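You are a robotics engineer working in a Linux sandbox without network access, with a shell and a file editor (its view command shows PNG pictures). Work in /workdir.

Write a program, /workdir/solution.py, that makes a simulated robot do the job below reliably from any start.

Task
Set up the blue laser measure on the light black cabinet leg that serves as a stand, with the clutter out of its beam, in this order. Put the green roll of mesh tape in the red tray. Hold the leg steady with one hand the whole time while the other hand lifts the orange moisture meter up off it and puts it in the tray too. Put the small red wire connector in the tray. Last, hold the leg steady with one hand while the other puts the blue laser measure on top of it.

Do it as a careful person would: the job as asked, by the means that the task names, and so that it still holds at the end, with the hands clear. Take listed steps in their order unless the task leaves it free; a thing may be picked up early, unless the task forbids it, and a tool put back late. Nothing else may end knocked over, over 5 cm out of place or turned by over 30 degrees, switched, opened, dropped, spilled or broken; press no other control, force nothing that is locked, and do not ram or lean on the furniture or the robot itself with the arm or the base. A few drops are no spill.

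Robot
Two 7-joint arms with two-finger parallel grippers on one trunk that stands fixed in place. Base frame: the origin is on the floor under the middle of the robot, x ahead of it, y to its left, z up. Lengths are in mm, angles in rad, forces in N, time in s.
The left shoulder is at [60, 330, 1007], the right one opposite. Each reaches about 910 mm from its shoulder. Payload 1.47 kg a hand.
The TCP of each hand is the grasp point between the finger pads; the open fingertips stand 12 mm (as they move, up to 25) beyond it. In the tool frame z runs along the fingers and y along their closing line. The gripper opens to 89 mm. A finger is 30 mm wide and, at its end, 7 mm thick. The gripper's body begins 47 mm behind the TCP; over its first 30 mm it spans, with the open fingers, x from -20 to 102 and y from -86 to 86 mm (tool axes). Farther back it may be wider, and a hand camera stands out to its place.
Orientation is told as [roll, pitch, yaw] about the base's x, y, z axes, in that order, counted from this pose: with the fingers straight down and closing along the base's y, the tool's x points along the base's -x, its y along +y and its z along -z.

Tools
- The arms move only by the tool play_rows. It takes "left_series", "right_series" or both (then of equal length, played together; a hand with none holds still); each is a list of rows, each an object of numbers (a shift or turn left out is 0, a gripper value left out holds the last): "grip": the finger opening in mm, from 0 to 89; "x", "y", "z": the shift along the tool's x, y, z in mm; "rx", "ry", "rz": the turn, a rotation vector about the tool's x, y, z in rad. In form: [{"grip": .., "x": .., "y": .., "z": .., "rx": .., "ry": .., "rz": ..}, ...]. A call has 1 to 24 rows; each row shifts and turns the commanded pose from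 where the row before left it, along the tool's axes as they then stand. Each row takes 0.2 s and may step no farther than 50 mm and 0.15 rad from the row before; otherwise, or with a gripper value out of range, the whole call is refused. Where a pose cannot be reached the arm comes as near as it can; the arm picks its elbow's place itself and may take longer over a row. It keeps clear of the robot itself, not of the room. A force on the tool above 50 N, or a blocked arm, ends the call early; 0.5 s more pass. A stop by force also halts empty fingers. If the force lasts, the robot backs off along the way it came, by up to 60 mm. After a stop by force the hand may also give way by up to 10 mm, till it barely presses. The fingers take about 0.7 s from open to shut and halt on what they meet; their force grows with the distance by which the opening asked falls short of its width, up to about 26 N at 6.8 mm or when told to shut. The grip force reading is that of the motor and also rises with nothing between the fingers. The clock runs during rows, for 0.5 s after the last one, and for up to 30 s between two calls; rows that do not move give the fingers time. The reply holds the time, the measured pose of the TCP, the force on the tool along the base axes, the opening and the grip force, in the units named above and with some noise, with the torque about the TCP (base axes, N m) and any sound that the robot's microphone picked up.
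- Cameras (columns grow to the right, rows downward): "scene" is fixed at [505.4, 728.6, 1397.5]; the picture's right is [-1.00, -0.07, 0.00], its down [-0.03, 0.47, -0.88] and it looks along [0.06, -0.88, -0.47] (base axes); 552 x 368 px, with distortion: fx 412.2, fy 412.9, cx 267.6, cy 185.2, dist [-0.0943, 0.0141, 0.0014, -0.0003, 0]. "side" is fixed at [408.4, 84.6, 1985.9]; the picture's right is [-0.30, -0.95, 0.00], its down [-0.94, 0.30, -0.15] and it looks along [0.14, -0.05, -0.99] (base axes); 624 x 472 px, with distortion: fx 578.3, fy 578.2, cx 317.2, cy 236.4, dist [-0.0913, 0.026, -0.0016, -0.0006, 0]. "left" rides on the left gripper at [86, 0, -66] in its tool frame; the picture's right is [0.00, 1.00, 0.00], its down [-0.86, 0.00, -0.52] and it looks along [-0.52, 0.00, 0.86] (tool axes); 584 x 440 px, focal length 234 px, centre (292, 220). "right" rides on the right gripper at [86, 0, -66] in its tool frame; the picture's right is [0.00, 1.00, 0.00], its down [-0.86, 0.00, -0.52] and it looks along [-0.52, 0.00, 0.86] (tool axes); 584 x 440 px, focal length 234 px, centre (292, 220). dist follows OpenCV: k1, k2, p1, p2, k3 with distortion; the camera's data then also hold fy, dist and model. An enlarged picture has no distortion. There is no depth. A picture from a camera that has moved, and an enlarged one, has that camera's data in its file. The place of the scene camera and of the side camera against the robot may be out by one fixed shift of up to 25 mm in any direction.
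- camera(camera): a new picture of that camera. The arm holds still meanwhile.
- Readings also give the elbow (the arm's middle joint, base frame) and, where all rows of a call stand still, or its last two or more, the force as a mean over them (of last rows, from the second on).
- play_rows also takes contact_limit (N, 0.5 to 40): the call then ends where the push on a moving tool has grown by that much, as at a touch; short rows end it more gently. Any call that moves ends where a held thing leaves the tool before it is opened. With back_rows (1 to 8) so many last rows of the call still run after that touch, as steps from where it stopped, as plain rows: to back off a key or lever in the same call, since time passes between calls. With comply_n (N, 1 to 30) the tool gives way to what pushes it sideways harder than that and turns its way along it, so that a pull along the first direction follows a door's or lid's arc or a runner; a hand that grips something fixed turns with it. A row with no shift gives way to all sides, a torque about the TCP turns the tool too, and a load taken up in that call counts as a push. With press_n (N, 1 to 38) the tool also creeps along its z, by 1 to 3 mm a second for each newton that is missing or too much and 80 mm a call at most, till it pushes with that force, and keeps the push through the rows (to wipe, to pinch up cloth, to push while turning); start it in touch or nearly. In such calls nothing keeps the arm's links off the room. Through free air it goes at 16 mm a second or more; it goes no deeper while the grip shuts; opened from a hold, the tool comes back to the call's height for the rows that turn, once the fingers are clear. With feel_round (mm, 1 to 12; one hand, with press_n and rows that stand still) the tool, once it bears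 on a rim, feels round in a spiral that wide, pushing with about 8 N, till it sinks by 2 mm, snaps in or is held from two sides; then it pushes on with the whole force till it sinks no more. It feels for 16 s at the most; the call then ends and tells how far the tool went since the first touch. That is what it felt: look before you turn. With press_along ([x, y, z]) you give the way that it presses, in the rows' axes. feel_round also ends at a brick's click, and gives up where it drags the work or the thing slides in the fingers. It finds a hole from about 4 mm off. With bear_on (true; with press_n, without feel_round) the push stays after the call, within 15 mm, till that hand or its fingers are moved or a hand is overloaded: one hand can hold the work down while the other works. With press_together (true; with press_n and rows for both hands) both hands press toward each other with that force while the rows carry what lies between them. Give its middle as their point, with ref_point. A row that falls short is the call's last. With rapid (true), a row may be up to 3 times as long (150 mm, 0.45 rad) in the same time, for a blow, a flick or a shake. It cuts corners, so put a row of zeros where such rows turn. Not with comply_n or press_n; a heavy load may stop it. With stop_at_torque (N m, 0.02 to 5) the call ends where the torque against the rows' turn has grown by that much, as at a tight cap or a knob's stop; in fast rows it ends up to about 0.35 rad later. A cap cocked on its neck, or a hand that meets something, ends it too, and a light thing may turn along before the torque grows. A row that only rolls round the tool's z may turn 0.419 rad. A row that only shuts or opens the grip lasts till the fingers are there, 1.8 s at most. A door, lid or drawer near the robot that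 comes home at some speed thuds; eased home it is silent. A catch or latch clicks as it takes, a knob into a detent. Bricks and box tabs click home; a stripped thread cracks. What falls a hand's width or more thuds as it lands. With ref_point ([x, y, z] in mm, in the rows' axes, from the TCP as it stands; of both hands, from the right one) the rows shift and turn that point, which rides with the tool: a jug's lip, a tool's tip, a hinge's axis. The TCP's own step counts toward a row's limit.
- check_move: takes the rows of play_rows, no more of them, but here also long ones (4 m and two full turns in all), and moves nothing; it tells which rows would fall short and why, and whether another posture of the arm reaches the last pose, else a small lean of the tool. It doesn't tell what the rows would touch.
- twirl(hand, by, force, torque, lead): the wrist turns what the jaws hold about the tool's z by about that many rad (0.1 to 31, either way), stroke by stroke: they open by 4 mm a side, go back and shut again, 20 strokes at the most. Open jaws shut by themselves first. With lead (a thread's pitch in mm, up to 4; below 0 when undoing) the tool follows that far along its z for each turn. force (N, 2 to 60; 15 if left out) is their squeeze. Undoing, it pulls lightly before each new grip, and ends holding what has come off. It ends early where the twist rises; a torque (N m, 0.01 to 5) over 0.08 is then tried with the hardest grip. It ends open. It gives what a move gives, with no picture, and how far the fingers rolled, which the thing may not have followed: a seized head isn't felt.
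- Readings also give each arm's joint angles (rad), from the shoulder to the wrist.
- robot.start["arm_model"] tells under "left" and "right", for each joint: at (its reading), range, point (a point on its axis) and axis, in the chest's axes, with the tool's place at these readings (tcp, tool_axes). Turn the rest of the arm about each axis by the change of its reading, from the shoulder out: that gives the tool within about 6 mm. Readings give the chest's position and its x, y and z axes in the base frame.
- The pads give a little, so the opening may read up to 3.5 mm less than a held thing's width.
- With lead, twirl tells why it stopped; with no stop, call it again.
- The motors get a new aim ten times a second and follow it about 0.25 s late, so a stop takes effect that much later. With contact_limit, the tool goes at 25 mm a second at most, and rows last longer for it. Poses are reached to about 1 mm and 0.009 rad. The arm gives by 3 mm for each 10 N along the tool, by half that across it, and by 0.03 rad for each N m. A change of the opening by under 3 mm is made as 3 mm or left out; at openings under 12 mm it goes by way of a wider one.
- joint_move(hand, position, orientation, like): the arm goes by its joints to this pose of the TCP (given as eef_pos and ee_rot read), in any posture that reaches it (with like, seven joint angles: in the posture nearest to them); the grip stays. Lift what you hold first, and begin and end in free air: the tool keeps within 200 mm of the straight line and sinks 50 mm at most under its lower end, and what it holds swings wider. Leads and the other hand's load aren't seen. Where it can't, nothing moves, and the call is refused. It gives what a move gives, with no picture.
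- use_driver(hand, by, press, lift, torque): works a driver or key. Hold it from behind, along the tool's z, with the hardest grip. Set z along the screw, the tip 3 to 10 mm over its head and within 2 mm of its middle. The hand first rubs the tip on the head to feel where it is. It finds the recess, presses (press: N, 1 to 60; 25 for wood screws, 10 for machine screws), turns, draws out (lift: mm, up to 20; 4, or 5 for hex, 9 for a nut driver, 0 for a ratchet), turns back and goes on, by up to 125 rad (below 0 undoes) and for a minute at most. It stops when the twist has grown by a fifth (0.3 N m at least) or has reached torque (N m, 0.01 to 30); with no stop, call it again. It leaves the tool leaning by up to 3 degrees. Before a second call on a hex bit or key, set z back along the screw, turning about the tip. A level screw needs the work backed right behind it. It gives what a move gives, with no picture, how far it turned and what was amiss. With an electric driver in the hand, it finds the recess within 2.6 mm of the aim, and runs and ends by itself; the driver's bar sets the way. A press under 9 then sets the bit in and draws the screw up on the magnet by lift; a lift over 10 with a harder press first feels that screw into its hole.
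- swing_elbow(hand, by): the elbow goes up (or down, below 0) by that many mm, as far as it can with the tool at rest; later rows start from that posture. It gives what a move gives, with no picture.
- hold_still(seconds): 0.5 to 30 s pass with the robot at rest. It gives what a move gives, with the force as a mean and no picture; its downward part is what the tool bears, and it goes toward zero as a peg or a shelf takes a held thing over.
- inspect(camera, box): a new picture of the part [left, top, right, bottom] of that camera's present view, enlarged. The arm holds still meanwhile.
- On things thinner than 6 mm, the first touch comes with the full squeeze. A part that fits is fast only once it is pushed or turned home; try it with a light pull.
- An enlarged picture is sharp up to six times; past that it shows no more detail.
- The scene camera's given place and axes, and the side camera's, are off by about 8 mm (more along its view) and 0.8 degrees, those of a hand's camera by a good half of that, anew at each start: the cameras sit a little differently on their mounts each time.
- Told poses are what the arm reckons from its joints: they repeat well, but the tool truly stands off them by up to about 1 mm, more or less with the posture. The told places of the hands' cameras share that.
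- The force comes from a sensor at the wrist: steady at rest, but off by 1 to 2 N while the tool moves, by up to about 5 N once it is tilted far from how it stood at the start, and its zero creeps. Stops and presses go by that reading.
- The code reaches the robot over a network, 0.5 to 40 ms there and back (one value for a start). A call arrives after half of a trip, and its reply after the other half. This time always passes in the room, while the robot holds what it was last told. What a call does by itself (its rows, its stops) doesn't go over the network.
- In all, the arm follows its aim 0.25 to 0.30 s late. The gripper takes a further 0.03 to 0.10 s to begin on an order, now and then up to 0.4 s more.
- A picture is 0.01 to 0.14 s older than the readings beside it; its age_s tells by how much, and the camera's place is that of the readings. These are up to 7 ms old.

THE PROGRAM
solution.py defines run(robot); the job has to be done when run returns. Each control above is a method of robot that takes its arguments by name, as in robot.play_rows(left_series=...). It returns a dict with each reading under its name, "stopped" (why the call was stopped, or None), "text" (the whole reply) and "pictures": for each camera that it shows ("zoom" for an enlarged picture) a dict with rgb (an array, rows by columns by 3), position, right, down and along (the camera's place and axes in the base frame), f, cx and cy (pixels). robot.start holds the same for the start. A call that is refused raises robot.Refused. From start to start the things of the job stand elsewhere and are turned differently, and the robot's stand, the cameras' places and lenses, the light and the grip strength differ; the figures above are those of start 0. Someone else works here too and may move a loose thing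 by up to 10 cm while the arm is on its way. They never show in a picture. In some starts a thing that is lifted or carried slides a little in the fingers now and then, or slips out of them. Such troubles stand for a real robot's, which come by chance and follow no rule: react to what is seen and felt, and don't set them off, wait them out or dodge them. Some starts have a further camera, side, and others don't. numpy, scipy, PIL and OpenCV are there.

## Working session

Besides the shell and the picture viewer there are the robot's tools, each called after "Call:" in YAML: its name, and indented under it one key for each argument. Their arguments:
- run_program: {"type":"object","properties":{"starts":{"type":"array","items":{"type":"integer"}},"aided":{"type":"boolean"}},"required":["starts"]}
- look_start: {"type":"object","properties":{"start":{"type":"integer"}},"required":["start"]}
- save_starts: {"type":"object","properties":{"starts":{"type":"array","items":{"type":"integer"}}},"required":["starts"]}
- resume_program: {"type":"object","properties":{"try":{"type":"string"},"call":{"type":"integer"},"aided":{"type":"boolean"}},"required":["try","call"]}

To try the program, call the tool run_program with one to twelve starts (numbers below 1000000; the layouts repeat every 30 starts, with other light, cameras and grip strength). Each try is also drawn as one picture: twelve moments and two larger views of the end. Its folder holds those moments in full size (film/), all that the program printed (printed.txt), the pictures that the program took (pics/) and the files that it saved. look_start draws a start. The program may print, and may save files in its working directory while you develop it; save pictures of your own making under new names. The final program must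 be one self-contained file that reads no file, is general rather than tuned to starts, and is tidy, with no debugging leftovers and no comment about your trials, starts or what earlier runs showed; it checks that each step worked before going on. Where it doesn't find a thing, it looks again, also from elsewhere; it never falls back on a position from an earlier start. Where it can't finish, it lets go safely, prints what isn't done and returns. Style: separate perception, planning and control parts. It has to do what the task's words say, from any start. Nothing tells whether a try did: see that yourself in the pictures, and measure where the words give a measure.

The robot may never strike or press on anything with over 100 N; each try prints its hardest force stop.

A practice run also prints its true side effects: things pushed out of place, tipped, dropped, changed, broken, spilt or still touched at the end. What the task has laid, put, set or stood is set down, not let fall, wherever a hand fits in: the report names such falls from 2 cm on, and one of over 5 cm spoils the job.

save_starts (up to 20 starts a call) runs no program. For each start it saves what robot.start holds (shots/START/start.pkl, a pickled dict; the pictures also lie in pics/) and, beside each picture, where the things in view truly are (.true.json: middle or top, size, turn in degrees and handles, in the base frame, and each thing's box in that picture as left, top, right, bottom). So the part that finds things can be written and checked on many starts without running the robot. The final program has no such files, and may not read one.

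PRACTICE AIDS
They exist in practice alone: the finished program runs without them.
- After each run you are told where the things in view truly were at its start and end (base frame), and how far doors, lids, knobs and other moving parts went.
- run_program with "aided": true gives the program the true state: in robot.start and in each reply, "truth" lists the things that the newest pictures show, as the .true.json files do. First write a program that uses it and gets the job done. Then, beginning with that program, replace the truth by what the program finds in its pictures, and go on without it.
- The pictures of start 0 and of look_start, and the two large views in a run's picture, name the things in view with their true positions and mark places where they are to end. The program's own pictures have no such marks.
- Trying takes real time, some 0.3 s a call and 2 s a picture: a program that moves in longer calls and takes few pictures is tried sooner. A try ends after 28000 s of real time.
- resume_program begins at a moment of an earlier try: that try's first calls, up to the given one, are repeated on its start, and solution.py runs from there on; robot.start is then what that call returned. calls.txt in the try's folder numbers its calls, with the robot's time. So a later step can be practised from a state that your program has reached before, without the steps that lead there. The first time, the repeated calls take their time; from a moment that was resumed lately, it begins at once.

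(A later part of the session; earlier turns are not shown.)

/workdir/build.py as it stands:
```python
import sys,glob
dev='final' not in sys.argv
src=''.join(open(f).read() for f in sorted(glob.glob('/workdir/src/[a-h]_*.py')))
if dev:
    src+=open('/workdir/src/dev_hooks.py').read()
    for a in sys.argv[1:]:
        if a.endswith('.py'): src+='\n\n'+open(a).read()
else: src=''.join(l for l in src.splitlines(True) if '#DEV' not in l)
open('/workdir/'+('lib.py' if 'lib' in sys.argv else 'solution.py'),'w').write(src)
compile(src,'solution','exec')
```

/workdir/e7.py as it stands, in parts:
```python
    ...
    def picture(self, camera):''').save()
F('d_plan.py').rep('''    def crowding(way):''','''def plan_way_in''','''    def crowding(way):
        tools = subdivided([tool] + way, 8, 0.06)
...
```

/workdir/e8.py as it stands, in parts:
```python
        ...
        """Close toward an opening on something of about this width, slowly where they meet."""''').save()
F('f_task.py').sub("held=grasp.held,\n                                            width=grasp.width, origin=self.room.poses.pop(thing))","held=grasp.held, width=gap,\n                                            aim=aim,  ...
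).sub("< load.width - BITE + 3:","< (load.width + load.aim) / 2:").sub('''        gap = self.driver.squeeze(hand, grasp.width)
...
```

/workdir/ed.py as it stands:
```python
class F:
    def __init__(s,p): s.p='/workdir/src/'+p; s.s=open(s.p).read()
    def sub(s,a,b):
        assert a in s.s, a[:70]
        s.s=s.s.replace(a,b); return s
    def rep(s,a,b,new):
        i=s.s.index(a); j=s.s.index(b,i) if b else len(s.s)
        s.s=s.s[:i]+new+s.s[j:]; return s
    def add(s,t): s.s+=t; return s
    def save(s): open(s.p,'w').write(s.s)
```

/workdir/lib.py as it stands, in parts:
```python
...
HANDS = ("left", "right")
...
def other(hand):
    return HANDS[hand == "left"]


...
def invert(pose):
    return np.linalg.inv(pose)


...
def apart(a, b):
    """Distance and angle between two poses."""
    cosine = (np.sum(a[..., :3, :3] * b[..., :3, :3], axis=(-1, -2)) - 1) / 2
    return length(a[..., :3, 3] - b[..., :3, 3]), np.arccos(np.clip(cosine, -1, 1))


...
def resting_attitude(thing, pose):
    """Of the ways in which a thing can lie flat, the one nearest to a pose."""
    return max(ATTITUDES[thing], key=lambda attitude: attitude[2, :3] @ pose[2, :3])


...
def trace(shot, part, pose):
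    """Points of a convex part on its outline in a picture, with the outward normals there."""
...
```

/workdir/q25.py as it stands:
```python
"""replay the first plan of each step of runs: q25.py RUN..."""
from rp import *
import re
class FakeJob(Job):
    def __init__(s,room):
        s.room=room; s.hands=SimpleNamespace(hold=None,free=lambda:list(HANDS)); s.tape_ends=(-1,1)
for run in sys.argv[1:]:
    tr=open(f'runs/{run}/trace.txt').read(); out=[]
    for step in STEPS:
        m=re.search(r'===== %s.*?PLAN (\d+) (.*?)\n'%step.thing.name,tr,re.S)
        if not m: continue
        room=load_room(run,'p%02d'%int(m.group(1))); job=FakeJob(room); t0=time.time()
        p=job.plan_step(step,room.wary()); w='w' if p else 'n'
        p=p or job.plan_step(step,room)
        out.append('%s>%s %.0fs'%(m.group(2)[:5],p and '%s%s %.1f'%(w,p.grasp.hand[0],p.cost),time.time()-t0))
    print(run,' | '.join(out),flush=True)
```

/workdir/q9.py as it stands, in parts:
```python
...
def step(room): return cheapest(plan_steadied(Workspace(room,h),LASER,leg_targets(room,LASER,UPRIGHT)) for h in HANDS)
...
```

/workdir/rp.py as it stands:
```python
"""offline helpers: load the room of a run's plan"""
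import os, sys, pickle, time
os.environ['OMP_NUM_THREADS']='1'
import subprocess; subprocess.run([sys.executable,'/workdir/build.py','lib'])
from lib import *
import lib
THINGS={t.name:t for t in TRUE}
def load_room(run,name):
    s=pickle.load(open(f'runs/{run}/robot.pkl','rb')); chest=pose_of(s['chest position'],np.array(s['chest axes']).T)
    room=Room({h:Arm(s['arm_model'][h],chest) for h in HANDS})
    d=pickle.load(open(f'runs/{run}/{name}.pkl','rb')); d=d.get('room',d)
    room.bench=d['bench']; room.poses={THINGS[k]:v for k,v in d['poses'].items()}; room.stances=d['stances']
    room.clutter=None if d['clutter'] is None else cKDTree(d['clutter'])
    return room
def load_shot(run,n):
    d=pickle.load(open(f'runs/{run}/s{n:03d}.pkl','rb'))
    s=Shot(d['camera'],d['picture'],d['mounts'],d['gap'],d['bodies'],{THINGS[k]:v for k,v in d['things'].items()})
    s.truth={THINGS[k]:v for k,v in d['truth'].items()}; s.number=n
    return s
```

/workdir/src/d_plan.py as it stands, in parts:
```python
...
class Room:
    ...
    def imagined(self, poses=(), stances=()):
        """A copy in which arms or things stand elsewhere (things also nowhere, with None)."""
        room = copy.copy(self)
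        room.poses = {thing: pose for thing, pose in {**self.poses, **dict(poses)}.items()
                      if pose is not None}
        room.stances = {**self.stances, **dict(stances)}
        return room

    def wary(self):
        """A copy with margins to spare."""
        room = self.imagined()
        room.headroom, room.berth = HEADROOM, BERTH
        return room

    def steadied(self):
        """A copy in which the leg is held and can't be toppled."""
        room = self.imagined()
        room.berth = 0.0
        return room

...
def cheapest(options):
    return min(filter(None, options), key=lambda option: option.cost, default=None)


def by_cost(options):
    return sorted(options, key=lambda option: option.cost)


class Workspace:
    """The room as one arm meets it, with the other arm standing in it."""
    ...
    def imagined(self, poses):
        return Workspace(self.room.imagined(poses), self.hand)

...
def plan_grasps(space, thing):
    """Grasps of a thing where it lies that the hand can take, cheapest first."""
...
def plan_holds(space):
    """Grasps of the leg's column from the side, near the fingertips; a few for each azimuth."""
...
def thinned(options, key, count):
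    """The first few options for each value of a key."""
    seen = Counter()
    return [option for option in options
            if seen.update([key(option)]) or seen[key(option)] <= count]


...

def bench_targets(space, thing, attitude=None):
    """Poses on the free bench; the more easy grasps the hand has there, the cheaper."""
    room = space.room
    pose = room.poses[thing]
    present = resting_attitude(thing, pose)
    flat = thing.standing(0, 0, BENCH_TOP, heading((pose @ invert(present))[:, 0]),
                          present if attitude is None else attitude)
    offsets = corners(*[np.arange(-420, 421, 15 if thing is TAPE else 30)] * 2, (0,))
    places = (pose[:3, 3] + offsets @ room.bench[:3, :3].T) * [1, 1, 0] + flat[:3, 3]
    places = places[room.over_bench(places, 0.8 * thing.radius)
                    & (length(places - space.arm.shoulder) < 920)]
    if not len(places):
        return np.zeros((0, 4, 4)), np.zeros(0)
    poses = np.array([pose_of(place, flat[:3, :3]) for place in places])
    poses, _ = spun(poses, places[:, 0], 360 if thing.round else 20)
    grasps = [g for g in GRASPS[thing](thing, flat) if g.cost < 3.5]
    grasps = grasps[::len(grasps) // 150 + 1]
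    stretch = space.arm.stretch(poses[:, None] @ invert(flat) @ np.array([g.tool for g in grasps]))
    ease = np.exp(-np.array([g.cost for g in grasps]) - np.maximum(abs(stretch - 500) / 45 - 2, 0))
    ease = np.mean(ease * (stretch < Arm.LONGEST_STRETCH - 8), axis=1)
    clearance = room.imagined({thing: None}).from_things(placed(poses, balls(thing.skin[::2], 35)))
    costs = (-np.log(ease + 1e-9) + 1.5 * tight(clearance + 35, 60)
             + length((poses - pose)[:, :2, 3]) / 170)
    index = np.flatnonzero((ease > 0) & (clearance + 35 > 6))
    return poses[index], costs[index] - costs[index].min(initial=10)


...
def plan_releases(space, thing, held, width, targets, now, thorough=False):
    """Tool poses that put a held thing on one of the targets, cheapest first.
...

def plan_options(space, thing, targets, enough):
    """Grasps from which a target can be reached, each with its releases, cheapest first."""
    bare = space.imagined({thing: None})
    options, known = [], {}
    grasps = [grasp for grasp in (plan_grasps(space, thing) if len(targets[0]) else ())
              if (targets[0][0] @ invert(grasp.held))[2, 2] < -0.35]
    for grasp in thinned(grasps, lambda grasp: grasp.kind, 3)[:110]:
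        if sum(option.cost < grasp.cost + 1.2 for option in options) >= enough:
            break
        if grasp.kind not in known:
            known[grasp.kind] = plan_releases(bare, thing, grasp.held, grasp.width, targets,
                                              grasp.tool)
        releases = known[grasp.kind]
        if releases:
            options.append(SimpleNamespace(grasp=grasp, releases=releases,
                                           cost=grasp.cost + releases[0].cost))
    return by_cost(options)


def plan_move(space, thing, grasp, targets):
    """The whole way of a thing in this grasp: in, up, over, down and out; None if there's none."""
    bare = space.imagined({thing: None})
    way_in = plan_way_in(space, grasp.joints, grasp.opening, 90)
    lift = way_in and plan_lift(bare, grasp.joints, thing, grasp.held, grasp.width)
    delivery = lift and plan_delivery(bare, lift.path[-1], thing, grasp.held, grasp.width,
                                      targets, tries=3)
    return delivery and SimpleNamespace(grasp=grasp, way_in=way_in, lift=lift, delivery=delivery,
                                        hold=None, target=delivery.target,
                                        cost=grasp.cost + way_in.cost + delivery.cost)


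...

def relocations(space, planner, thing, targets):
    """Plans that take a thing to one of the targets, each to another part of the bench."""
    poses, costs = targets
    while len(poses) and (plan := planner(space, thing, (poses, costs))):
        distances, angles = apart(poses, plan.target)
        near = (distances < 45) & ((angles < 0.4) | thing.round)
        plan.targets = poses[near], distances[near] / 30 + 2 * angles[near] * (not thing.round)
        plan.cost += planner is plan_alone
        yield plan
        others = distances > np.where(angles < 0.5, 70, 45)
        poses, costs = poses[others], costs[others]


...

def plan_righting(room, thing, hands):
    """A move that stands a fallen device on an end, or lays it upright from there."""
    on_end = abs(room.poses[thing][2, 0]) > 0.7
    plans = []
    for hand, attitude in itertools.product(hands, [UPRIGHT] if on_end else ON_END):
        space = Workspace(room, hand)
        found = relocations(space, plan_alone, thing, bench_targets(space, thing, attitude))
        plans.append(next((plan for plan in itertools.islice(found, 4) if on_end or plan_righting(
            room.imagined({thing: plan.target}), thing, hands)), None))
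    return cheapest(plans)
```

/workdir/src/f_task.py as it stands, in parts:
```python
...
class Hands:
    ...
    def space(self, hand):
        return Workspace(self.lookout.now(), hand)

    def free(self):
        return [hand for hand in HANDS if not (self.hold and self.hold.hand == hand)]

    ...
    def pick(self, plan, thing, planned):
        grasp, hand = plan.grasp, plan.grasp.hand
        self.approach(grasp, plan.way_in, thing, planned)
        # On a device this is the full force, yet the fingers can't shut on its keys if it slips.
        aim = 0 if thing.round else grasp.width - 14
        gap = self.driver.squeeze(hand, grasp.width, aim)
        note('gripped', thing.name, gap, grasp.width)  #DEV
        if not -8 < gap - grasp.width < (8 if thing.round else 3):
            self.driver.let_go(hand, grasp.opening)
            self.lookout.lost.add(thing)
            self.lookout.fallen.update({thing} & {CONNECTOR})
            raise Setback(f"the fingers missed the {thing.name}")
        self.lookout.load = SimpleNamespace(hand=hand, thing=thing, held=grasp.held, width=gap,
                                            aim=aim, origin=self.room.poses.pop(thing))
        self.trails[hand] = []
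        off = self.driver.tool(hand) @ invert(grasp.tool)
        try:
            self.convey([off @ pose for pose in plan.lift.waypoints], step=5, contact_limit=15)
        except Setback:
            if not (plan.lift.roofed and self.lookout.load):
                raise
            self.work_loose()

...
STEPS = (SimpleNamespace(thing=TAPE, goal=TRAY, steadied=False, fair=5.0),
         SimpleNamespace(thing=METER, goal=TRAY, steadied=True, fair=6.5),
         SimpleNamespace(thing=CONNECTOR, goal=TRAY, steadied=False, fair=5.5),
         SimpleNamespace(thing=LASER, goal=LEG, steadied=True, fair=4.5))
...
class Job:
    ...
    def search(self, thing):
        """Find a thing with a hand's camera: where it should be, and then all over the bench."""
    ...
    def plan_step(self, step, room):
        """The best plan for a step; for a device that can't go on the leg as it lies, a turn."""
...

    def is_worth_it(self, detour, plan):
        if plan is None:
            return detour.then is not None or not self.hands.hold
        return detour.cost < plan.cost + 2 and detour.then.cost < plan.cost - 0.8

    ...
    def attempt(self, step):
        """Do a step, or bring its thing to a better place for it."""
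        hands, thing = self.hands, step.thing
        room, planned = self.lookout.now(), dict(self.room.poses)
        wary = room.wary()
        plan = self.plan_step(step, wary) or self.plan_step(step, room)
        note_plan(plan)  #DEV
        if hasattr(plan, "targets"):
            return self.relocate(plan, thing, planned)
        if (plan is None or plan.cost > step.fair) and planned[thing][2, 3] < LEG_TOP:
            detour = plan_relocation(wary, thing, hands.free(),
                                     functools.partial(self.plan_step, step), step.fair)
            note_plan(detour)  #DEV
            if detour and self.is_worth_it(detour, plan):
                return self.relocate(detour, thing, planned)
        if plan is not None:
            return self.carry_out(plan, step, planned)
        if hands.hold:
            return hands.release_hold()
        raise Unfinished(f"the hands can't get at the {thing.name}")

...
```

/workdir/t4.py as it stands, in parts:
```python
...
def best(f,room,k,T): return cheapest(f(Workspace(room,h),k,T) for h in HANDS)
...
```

```bash
cd /workdir && cp -r src src_bak2 && cat > e9.py <<'E'
from ed import F
F('d_plan.py').sub('''def bench_targets(space, thing, attitude=None):
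    """Poses on the free bench; the more easy grasps the hand has there, the cheaper."""
''','''def bench_targets(space, thing, attitude=None, onward=lambda grasp: 0.0):
    """Poses on the free bench; the more easy grasps the hand has there, the cheaper.

    onward gives what it costs to go on from there in a grasp.
    """
''').sub('''    grasps = grasps[::len(grasps) // 150 + 1]
    stretch = space.arm.stretch(poses[:, None] @ invert(flat) @ np.array([g.tool for g in grasps]))
    ease = np.exp(-np.array([g.cost for g in grasps]) - np.maximum(abs(stretch - 500) / 45 - 2, 0))
''','''    grasps = grasps[::len(grasps) // 150 + 1]
    stretch = space.arm.stretch(poses[:, None] @ invert(flat) @ np.array([g.tool for g in grasps]))
    efforts = np.array([grasp.cost + onward(grasp) for grasp in grasps])
    ease = np.exp(-efforts - np.maximum(abs(stretch - 500) / 45 - 2, 0))
''').rep('''def plan_options(space''','''def plan_move''','''def releaser(space, thing, targets):
    """A function that gives the releases for a grasp, and works them out once for each kind."""
    bare, known = space.imagined({thing: None}), {}

    def releases(grasp):
        if grasp.kind not in known:
            downward = len(targets[0]) and (targets[0][0] @ invert(grasp.held))[2, 2] < -0.35
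            known[grasp.kind] = plan_releases(bare, thing, grasp.held, grasp.width, targets,
                                              grasp.tool) if downward else []
        return known[grasp.kind]

    return releases


def plan_options(space, thing, targets, enough):
    """Grasps from which a target can be reached, each with its releases, cheapest first."""
    options, releases = [], releaser(space, thing, targets)
    grasps = [grasp for grasp in (plan_grasps(space, thing) if len(targets[0]) else ())
              if (targets[0][0] @ invert(grasp.held))[2, 2] < -0.35]
    for grasp in thinned(grasps, lambda grasp: grasp.kind, 3)[:110]:
        if sum(option.cost < grasp.cost + 1.2 for option in options) >= enough:
            break
        if releases(grasp):
            options.append(SimpleNamespace(grasp=grasp, releases=releases(grasp),
                                           cost=grasp.cost + releases(grasp)[0].cost))
    return by_cost(options)


''').sub('''            downward = len(targets[0]) and (targets[0][0] @ invert(grasp.held))[2, 2] < -0.35
''','').sub("grasp.tool) if downward else []","grasp.tool)").rep('''def relocations(space''','''def plan_righting''','''def relocations(space, planner, thing, targets, tries):
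    """Plans that take a thing to one of the targets, each to another part of the bench.

    A try that fails gives None.
    """
    poses, costs = targets
    for _ in range(tries):
        plan = planner(space, thing, (poses, costs)) if len(poses) else None
        if len(poses):
            distances, angles = apart(poses, plan.target if plan else poses[np.argmin(costs)])
            if plan:
                near = (distances < 45) & ((angles < 0.4) | thing.round)
                plan.targets = poses[near], (distances / 30 + 2 * angles * (not thing.round))[near]
                plan.cost += planner is plan_alone
            others = distances > np.where(angles < 0.5, 70, 45)
            poses, costs = poses[others], costs[others]
        yield plan


def staging_targets(space, thing, goals):
    """Poses on the bench from which a hand can readily take a thing to one of the goals."""
    releases = releaser(space, thing, goals)
    return bench_targets(space, thing,
                         onward=lambda grasp: releases(grasp)[0].cost if releases(grasp) else 50)


def plan_relocation(room, thing, hands, workers, goals, plan_step, fair):
    """A drag or a move on the bench after which plan_step(room) succeeds best.

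    If none does that, the one that leaves the thing handiest for one of the workers.
    """
    sources = []
    for worker in workers:
        targets = staging_targets(Workspace(room, worker), thing, goals)
        sources += [relocations(Workspace(room, hand), planner, thing, targets, 7)
                    for hand, planner in itertools.product(hands, (plan_drag, plan_alone))]
    plans = []
    for rank, batch in enumerate(zip(*sources)):
        for plan in filter(None, batch):
            plan.then = plan_step(room.imagined({thing: plan.target}))
            plan.cost += plan.then.cost if plan.then else 20
            plans.append(plan)
        if any(plan.then and plan.then.cost < fair + rank for plan in plans):
            break
    return cheapest(plans)


''').sub('''        found = relocations(space, plan_alone, thing, bench_targets(space, thing, attitude))
        plans.append(next((plan for plan in itertools.islice(found, 4) if on_end or plan_righting(
''','''        found = relocations(space, plan_alone, thing, bench_targets(space, thing, attitude), 4)
        plans.append(next((plan for plan in filter(None, found) if on_end or plan_righting(
''').save()
F('f_task.py').sub('''    def is_worth_it(self''','''    def plan_detour(self, step, room):
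        """The best way to bring the step's thing to a handier place first."""
        hands, thing = self.hands, step.thing
        workers = [hand for hand in hands.free()
                   if hands.hold or not step.steadied or plan_holds(Workspace(room, other(hand)))]
        goals = self.targets(step)(room, thing, resting_attitude(thing, room.poses[thing]))
        return plan_relocation(room, thing, hands.free(), workers, goals,
                               functools.partial(self.plan_step, step), step.fair)

    def is_worth_it(self''').sub('''            detour = plan_relocation(wary, thing, hands.free(),
                                     functools.partial(self.plan_step, step), step.fair)
''','''            detour = self.plan_detour(step, wary)
            if plan is None and not (detour and detour.then):
                closer = self.plan_detour(step, room)
                detour = closer if closer and (closer.then or not detour) else detour
''').save()
E
python e9.py; cat > q35.py <<'E'
"""replay all relocation plans of runs"""
from rp import *
import re,glob
class FakeJob(Job):
    def __init__(s,room):
        s.room=room; s.hands=SimpleNamespace(hold=None,free=lambda:list(HANDS)); s.tape_ends=(-1,1)
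for run in sys.argv[1:]:
    L=open(f'runs/{run}/trace.txt').read().split('\n'); step=None; last=None; done=set()
    for l in L:
        for s in STEPS:
            if '===== '+s.thing.name in l: step=s
        m=re.search(r'PLAN (\d+) (.*)',l)
        if m and last and step.thing not in done:
            done.add(step.thing)
            room=load_room(run,'p%02d'%int(m.group(1))); job=FakeJob(room); t0=time.time()
            d=job.plan_detour(step,room.wary())
            print(run,step.thing.name,'| was',last[:7],'->',m.group(2)[:34],'| now',d and ('drag' if hasattr(d,'touch') else 'move '+d.grasp.hand, '%.1f'%d.cost,(d.target-room.poses[step.thing])[:2,3],d.then and '%s %.1f'%(d.then.grasp.hand,d.then.cost)),'%.0fs'%(time.time()-t0),flush=True)
        last=m.group(2) if m else None
E
python build.py lib; ls -d runs/029* runs/03* | sed 's/runs.//' > v/list.txt; (timeout 560 python q35.py 031_start108 $(sed -n '1~2p' v/list.txt | grep -v 108 | head -12) > o1.txt 2>&1 & sleep 2; timeout 560 python q35.py $(sed -n '2~2p' v/list.txt | grep -v 108 | head -12) > o2.txt 2>&1; wait); cat o1.txt o2.txt
```

```text
031_start108 laser measure | was none -> drag left [ 0. 30.] 21.64 | now None 0s
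029_start62 laser measure | was l 4.6(g -> drag right [-21.2  21.2] 5.52 | now None 0s
029_start64 laser measure | was none -> drag left [-254.6   42.4] 4.90 | now None 0s
029_start68 laser measure | was l 6.9(g -> drag left [-84.9 -84.9] 4.33 | now None 0s
029_start70 laser measure | was none -> drag left [-84.9  84.9] 6.06 | now None 0s
030_start74 mesh tape | was none -> drag right [-106.1  148.5] 4.36 | now ('drag', '3.4', array([-21.2,   0. ]), 'right 2.4') 10s
030_start78 laser measure | was none -> l 8.0(g0.6 t0 x23 o28|d1.5 sh0 cl1 | now None 0s
030_start82 laser measure | was l 5.6(g -> drag left [-42.4   0. ] 6.70 | now None 0s
030_start85 mesh tape | was none -> drag right [-15. -30.] 9.34 | now ('drag', '9.5', array([-15., -30.]), 'right 4.6') 1s
030_start85 laser measure | was none -> drag left [-210.   60.] 5.87 | now None 0s
030_start88 laser measure | was none -> l 5.5(g0.5 t0 x18 o28|d0.6 sh0 cl4 | now None 0s
030_start90 laser measure | was l 5.9(g -> drag left [-169.7  -84.9] 3.83 | now None 0s
029_start63 laser measure | was l 4.6(g -> drag left [-148.5   21.2] 4.61 | now None 0s
029_start67 laser measure | was none -> drag left [-212.1    0. ] 4.68 | now None 0s
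030_start76 laser measure | was none -> drag left [-212.1  127.3] 5.53 | now None 0s
030_start80 laser measure | was none -> drag left [-190.9 -148.5] 3.85 | now None 0s
030_start83 laser measure | was l 5.6(g -> drag left [-42.4   0. ] 7.04 | now None 0s
030_start89 laser measure | was l 6.7(g -> l 8.6(g0.6 t24 x15 o28|d0.5 sh0 cl | now None 0s
030_start91 laser measure | was l 6.0(g -> drag left [-190.9  -21.2] 3.99 | now None 0s
```

```bash
cd /workdir && cat > e10.py <<'E'
from ed import F
F('d_plan.py').rep('''def plan_relocation(room''','''    plans = []
    for rank''','''def plan_relocation(room, thing, hands, stagings, plan_step, fair):
    """A drag or a move to one of the stagings after which plan_step(room) succeeds best.

    If none does that, the one that leaves the thing handiest.
    """
    sources = [relocations(Workspace(room, hand), planner, thing, targets, 7) for targets, hand,
               planner in itertools.product(stagings, hands, (plan_drag, plan_alone))]
''').save()
F('f_task.py').rep('''        workers = [hand for''','''    def is_worth_it''','''        later = room.steadied() if step.steadied else room
        goals = self.targets(step)(later, thing, resting_attitude(thing, room.poses[thing]))
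        stagings = [staging_targets(Workspace(later, hand), thing, goals) for hand in hands.free()
                    if hands.hold or not step.steadied or plan_holds(Workspace(later, other(hand)))]
        return plan_relocation(room, thing, hands.free(), stagings,
                               functools.partial(self.plan_step, step), step.fair)

''').save()
E
python e10.py; python build.py lib; (timeout 570 python q35.py 031_start108 $(sed -n '1~2p' v/list.txt | grep -v 108 | head -12) > o1.txt 2>&1 & sleep 2; timeout 570 python q35.py $(sed -n '2~2p' v/list.txt | grep -v 108 | head -18) > o2.txt 2>&1; wait); cat o1.txt o2.txt
```

```text
031_start108 laser measure | was none -> drag left [ 0. 30.] 21.64 | now ('move left', '6.8', array([ 150., -420.]), 'right 3.5') 16s
029_start62 laser measure | was l 4.6(g -> drag right [-21.2  21.2] 5.52 | now ('drag', '5.6', array([-21.2,  21.2]), 'left 4.6') 49s
029_start64 laser measure | was none -> drag left [-254.6   42.4] 4.90 | now ('drag', '5.0', array([-190.9,   63.6]), 'left 3.4') 23s
029_start68 laser measure | was l 6.9(g -> drag left [-84.9 -84.9] 4.33 | now ('drag', '4.4', array([-84.9, -84.9]), 'right 2.8') 23s
029_start70 laser measure | was none -> drag left [-84.9  84.9] 6.06 | now ('drag', '6.3', array([-84.9,  84.9]), 'left 4.6') 16s
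030_start74 mesh tape | was none -> drag right [-106.1  148.5] 4.36 | now ('drag', '3.4', array([-21.2,   0. ]), 'right 2.4') 10s
030_start78 laser measure | was none -> l 8.0(g0.6 t0 x23 o28|d1.5 sh0 cl1 | now ('move left', '9.7', array([ 150., -420.]), 'right 5.3') 30s
030_start82 laser measure | was l 5.6(g -> drag left [-42.4   0. ] 6.70 | now ('drag', '6.8', array([-21.2, -21.2]), 'left 5.6') 16s
030_start85 mesh tape | was none -> drag right [-15. -30.] 9.34 | now ('drag', '9.5', array([-15., -30.]), 'right 4.6') 1s
030_start85 laser measure | was none -> drag left [-210.   60.] 5.87 | now ('drag', '6.9', array([-240.,   60.]), 'left 5.5') 22s
030_start88 laser measure | was none -> l 5.5(g0.5 t0 x18 o28|d0.6 sh0 cl4 | now ('move left', '7.7', array([ -30., -270.]), 'right 5.0') 24s
030_start90 laser measure | was l 5.9(g -> drag left [-169.7  -84.9] 3.83 | now ('move left', '5.5', array([-127.3,  -42.4]), 'right 3.2') 82s
029_start63 laser measure | was l 4.6(g -> drag left [-148.5   21.2] 4.61 | now ('drag', '4.9', array([-148.5,   21.2]), 'left 3.7') 16s
029_start67 laser measure | was none -> drag left [-212.1    0. ] 4.68 | now ('drag', '4.9', array([-212.1,    0. ]), 'left 3.3') 8s
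030_start76 laser measure | was none -> drag left [-212.1  127.3] 5.53 | now ('drag', '6.2', array([-254.6,  127.3]), 'left 3.8') 6s
030_start80 laser measure | was none -> drag left [-190.9 -148.5] 3.85 | now ('drag', '3.9', array([-190.9, -148.5]), 'right 2.3') 86s
030_start83 laser measure | was l 5.6(g -> drag left [-42.4   0. ] 7.04 | now ('move left', '7.4', array([ -42.4, -466.7]), 'right 3.1') 39s
030_start89 laser measure | was l 6.7(g -> l 8.6(g0.6 t24 x15 o28|d0.5 sh0 cl | now ('move left', '7.0', array([-148.5, -360.6]), 'right 4.4') 34s
030_start91 laser measure | was l 6.0(g -> drag left [-190.9  -21.2] 3.99 | now ('drag', '3.9', array([-190.9,  -21.2]), 'left 2.6') 9s
031_start112 laser measure | was l 5.9(g -> drag left [-42.4   0. ] 7.04 | now ('drag', '7.1', array([-21.2, -21.2]), 'left 5.9') 37s
031_start115 mesh tape | was none -> drag right [-30. -30.] 8.22 | now ('drag', '8.3', array([-30., -30.]), 'right 4.0') 1s
031_start115 laser measure | was none -> drag left [-210.   60.] 5.47 | now ('drag', '6.7', array([-240.,   60.]), 'left 5.3') 27s
031_start118 laser measure | was none -> l 6.7(g0.6 t0 x18 o28|d1.9 sh0 cl1 | now ('move left', '7.0', array([  90., -420.]), 'right 3.3') 36s
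031_start88 laser measure | was none -> l 6.1(g0.6 t0 x23 o28|d1.0 sh0 cl9 | now ('move left', '6.3', array([ -60., -300.]), 'right 4.0') 10s
```

```bash
cd /workdir && (timeout 570 python q25.py $(sed -n '1~2p' v/list.txt) > o1.txt 2>&1 & sleep 2; timeout 570 python q25.py $(sed -n '2~2p' v/list.txt) > o2.txt 2>&1; wait); cat o1.txt o2.txt
```

```text
029_start62 r 1.3>wr 2.3 3s | r 3.6>wr 3.6 4s | l 2.4>wl 2.4 6s | l 4.6>wl 4.7 16s
029_start64 r 1.4>wr 2.4 2s | r 4.1>wr 4.1 4s | l 4.3>wl 4.3 9s | none>None 0s
029_start66 r 1.3>wr 2.2 2s | r 3.1>wr 3.3 13s | l 2.5>wl 2.5 7s | l 2.9>wl 3.0 2s
029_start68 r 2.0>wr 2.4 3s | r 4.1>wr 4.2 8s | l 2.3>wl 2.3 1s | l 6.9>wl 7.2 2s
029_start70 r 1.8>wr 2.0 1s | r 3.3>wr 3.3 3s | l 2.3>wl 2.3 3s | none>None 0s
029_start72 r 1.7>wr 2.4 2s | r 4.3>wr 4.2 11s | l 1.8>wl 1.8 1s | l 2.7>wl 2.8 2s
030_start74 r 2.1>wr 2.4 2s
030_start78 l 2.4>wl 2.7 16s | r 5.6>wr 5.6 7s | l 3.1>wl 3.3 1s | none>None 2s
030_start82 r 1.6>wr 1.8 1s | r 4.4>wr 4.4 5s | l 4.4>wl 4.4 1s | l 5.6>wl 5.6 1s
030_start85 none>None 0s | r 5.9>wr 5.9 2s | r 3.8>wr 3.8 1s | none>None 0s
030_start88 l 2.3>wr 1.4 7s | r 4.1>wr 4.3 8s | l 2.0>wl 2.0 1s | none>None 2s
030_start90 r 2.0>wr 2.3 2s | r 4.3>wr 4.3 17s | l 3.2>wl 3.2 5s | l 5.9>wl 5.1 4s
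031_start104 r 2.4>wr 2.4 2s | r 3.9>wr 3.9 4s | l 2.5>wl 2.5 17s | l 3.5>wl 3.5 2s
031_start110 r 2.6>wr 2.6 3s | r 3.3>wr 3.3 6s
031_start113 r 2.3>wr 2.3 1s | r 4.2>wr 4.2 5s | l 2.5>wl 2.6 4s | l 6.4>wl 8.6 1s
031_start116 r 1.4>wr 1.4 2s | r 4.2>wr 4.2 3s | l 4.7>wl 4.7 1s | l 4.8>wl 4.8 1s
031_start120 r 2.3>wr 2.3 2s | r 4.3>wr 4.3 19s | l 2.7>wl 2.7 6s | l 6.1>wl 5.1 4s
031_start83 r 1.6>wr 2.3 1s | r 4.2>wr 4.2 5s | l 2.2>wl 2.2 1s | l 5.8>wl 10.8 1s
029_start63 r 2.0>wr 2.4 2s | r 3.3>wr 3.6 13s | l 2.1>wl 2.1 1s | l 4.6>wl 4.7 2s
029_start65 r 1.5>wr 2.3 2s | r 4.6>wr 4.6 14s | r 2.5>wr 2.6 3s | l 3.5>wl 3.5 2s
029_start67 r 2.0>wr 2.3 2s | r 4.1>wr 4.1 4s | r 2.4>wr 2.4 12s | none>None 0s
029_start69 r 1.3>wr 1.3 2s | r 3.3>wr 3.3 4s | l 2.3>wl 2.4 3s | l 2.5>wl 2.5 2s
029_start71 r 1.6>wr 1.6 1s | r 4.5>wr 4.5 7s | l 1.8>wl 1.8 1s | l 2.5>wl 2.5 2s
029_start73 r 1.3>wr 1.5 1s | r 3.1>wr 3.1 4s | r 1.8>wr 1.8 1s | l 2.5>wl 2.5 2s
030_start76 r 2.0>wr 2.4 2s | r 4.4>wr 4.4 7s | l 1.6>wl 1.6 1s | none>None 0s
030_start80 r 1.7>wr 2.7 2s | r 3.2>wr 3.2 6s | r 2.4>wr 2.4 13s | none>None 0s
030_start83 r 1.6>wr 2.3 1s | r 4.1>wr 4.1 4s | l 2.3>wl 2.2 1s | l 5.6>wl 10.9 1s
030_start86 r 1.2>wr 1.2 1s | r 4.1>wr 4.2 3s | l 4.3>wl 4.4 1s | l 4.1>wl 4.1 1s
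030_start89 r 1.7>wr 2.0 2s | r 3.8>wr 3.8 12s | l 2.1>wl 2.1 1s | l 6.7>wl 6.8 3s
030_start91 r 1.3>wr 1.3 2s | r 3.5>wr 3.5 14s | l 2.2>wl 2.2 3s | l 6.0>wl 6.0 1s
031_start108 l 2.7>wl 2.7 16s | r 5.4>wr 5.4 8s | l 2.6>wl 2.6 1s | none>None 2s
031_start112 r 1.6>wr 1.6 1s | r 4.4>wr 4.4 6s | l 4.2>wl 4.2 1s | l 5.9>wl 5.9 1s
031_start115 none>None 0s | r 5.9>wr 5.9 2s | r 4.0>wr 4.0 2s | none>None 0s
031_start118 r 1.4>wr 1.4 7s | r 4.0>wr 4.0 7s | l 2.0>wl 2.0 1s | none>None 2s
031_start74 r 2.4>wr 2.4 2s | r 3.8>wr 3.8 5s | l 2.3>wl 2.3 15s | l 3.6>wl 3.6 2s
031_start88 r 1.4>wr 1.4 9s | r 4.1>wr 4.4 8s | l 2.1>wl 2.1 1s | none>None 3s
```

```bash
cd /workdir; ls; wc -l src/*.py; python build.py; ls -la solution.py; cat tr.sh
```

```text
bench.pkl
build.py
cal0.pkl
cal1.pkl
cal2.pkl
col.py
dev.py
e1.py
e10.py
e2.py
e3.py
e4.py
e5.py
e6.py
e7.py
e8.py
e9.py
ed.py
ev.py
exp_base.py
fg.py
gr.py
lib.py
m1.py
m2.py
m3.py
m4.py
m5.py
mapv.py
mkresume.py
mont.py
o1.txt
o2.txt
ov.py
p0.py
par.sh
pics
q1.py
q10.py
q11.py
q12.py
q13.py
q14.py
q2.py
q20.py
q21.py
q22.py
q23.py
q24.py
q25.py
q26.py
q27.py
q28.py
q29.py
q3.py
q30.py
q31.py
q32.py
q33.py
q34.py
q35.py
q4.py
q5.py
q6.py
q7.py
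q8.py
q9.py
rect.py
rp.py
runs
shots
show.py
show2.py
solution.py
src
src_bak
src_bak2
start0
t1.py
t2.py
t3.py
t4.py
t5.py
t6.py
t7.py
t8.py
t9.py
tile.py
tr.sh
tri.py
v
wr.py
x_arm.py
x_drag.py
x_resume.py
x_self.py
x_sheet.py
x_wedge.py
   363 src/a_geometry.py
   513 src/b_perception.py
   139 src/c_arm.py
   922 src/d_plan.py
    52 src/dev_hooks.py
   107 src/e_control.py
   772 src/f_task.py
  2868 total
-rw-r--r-- 1 agent agent 136887 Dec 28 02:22 solution.py
# tr.sh RUN: the main lines of a trace
grep -v "  fit \|  > \| bench \|clutter" runs/$1/trace.txt | cut -c1-${2:-150}
```

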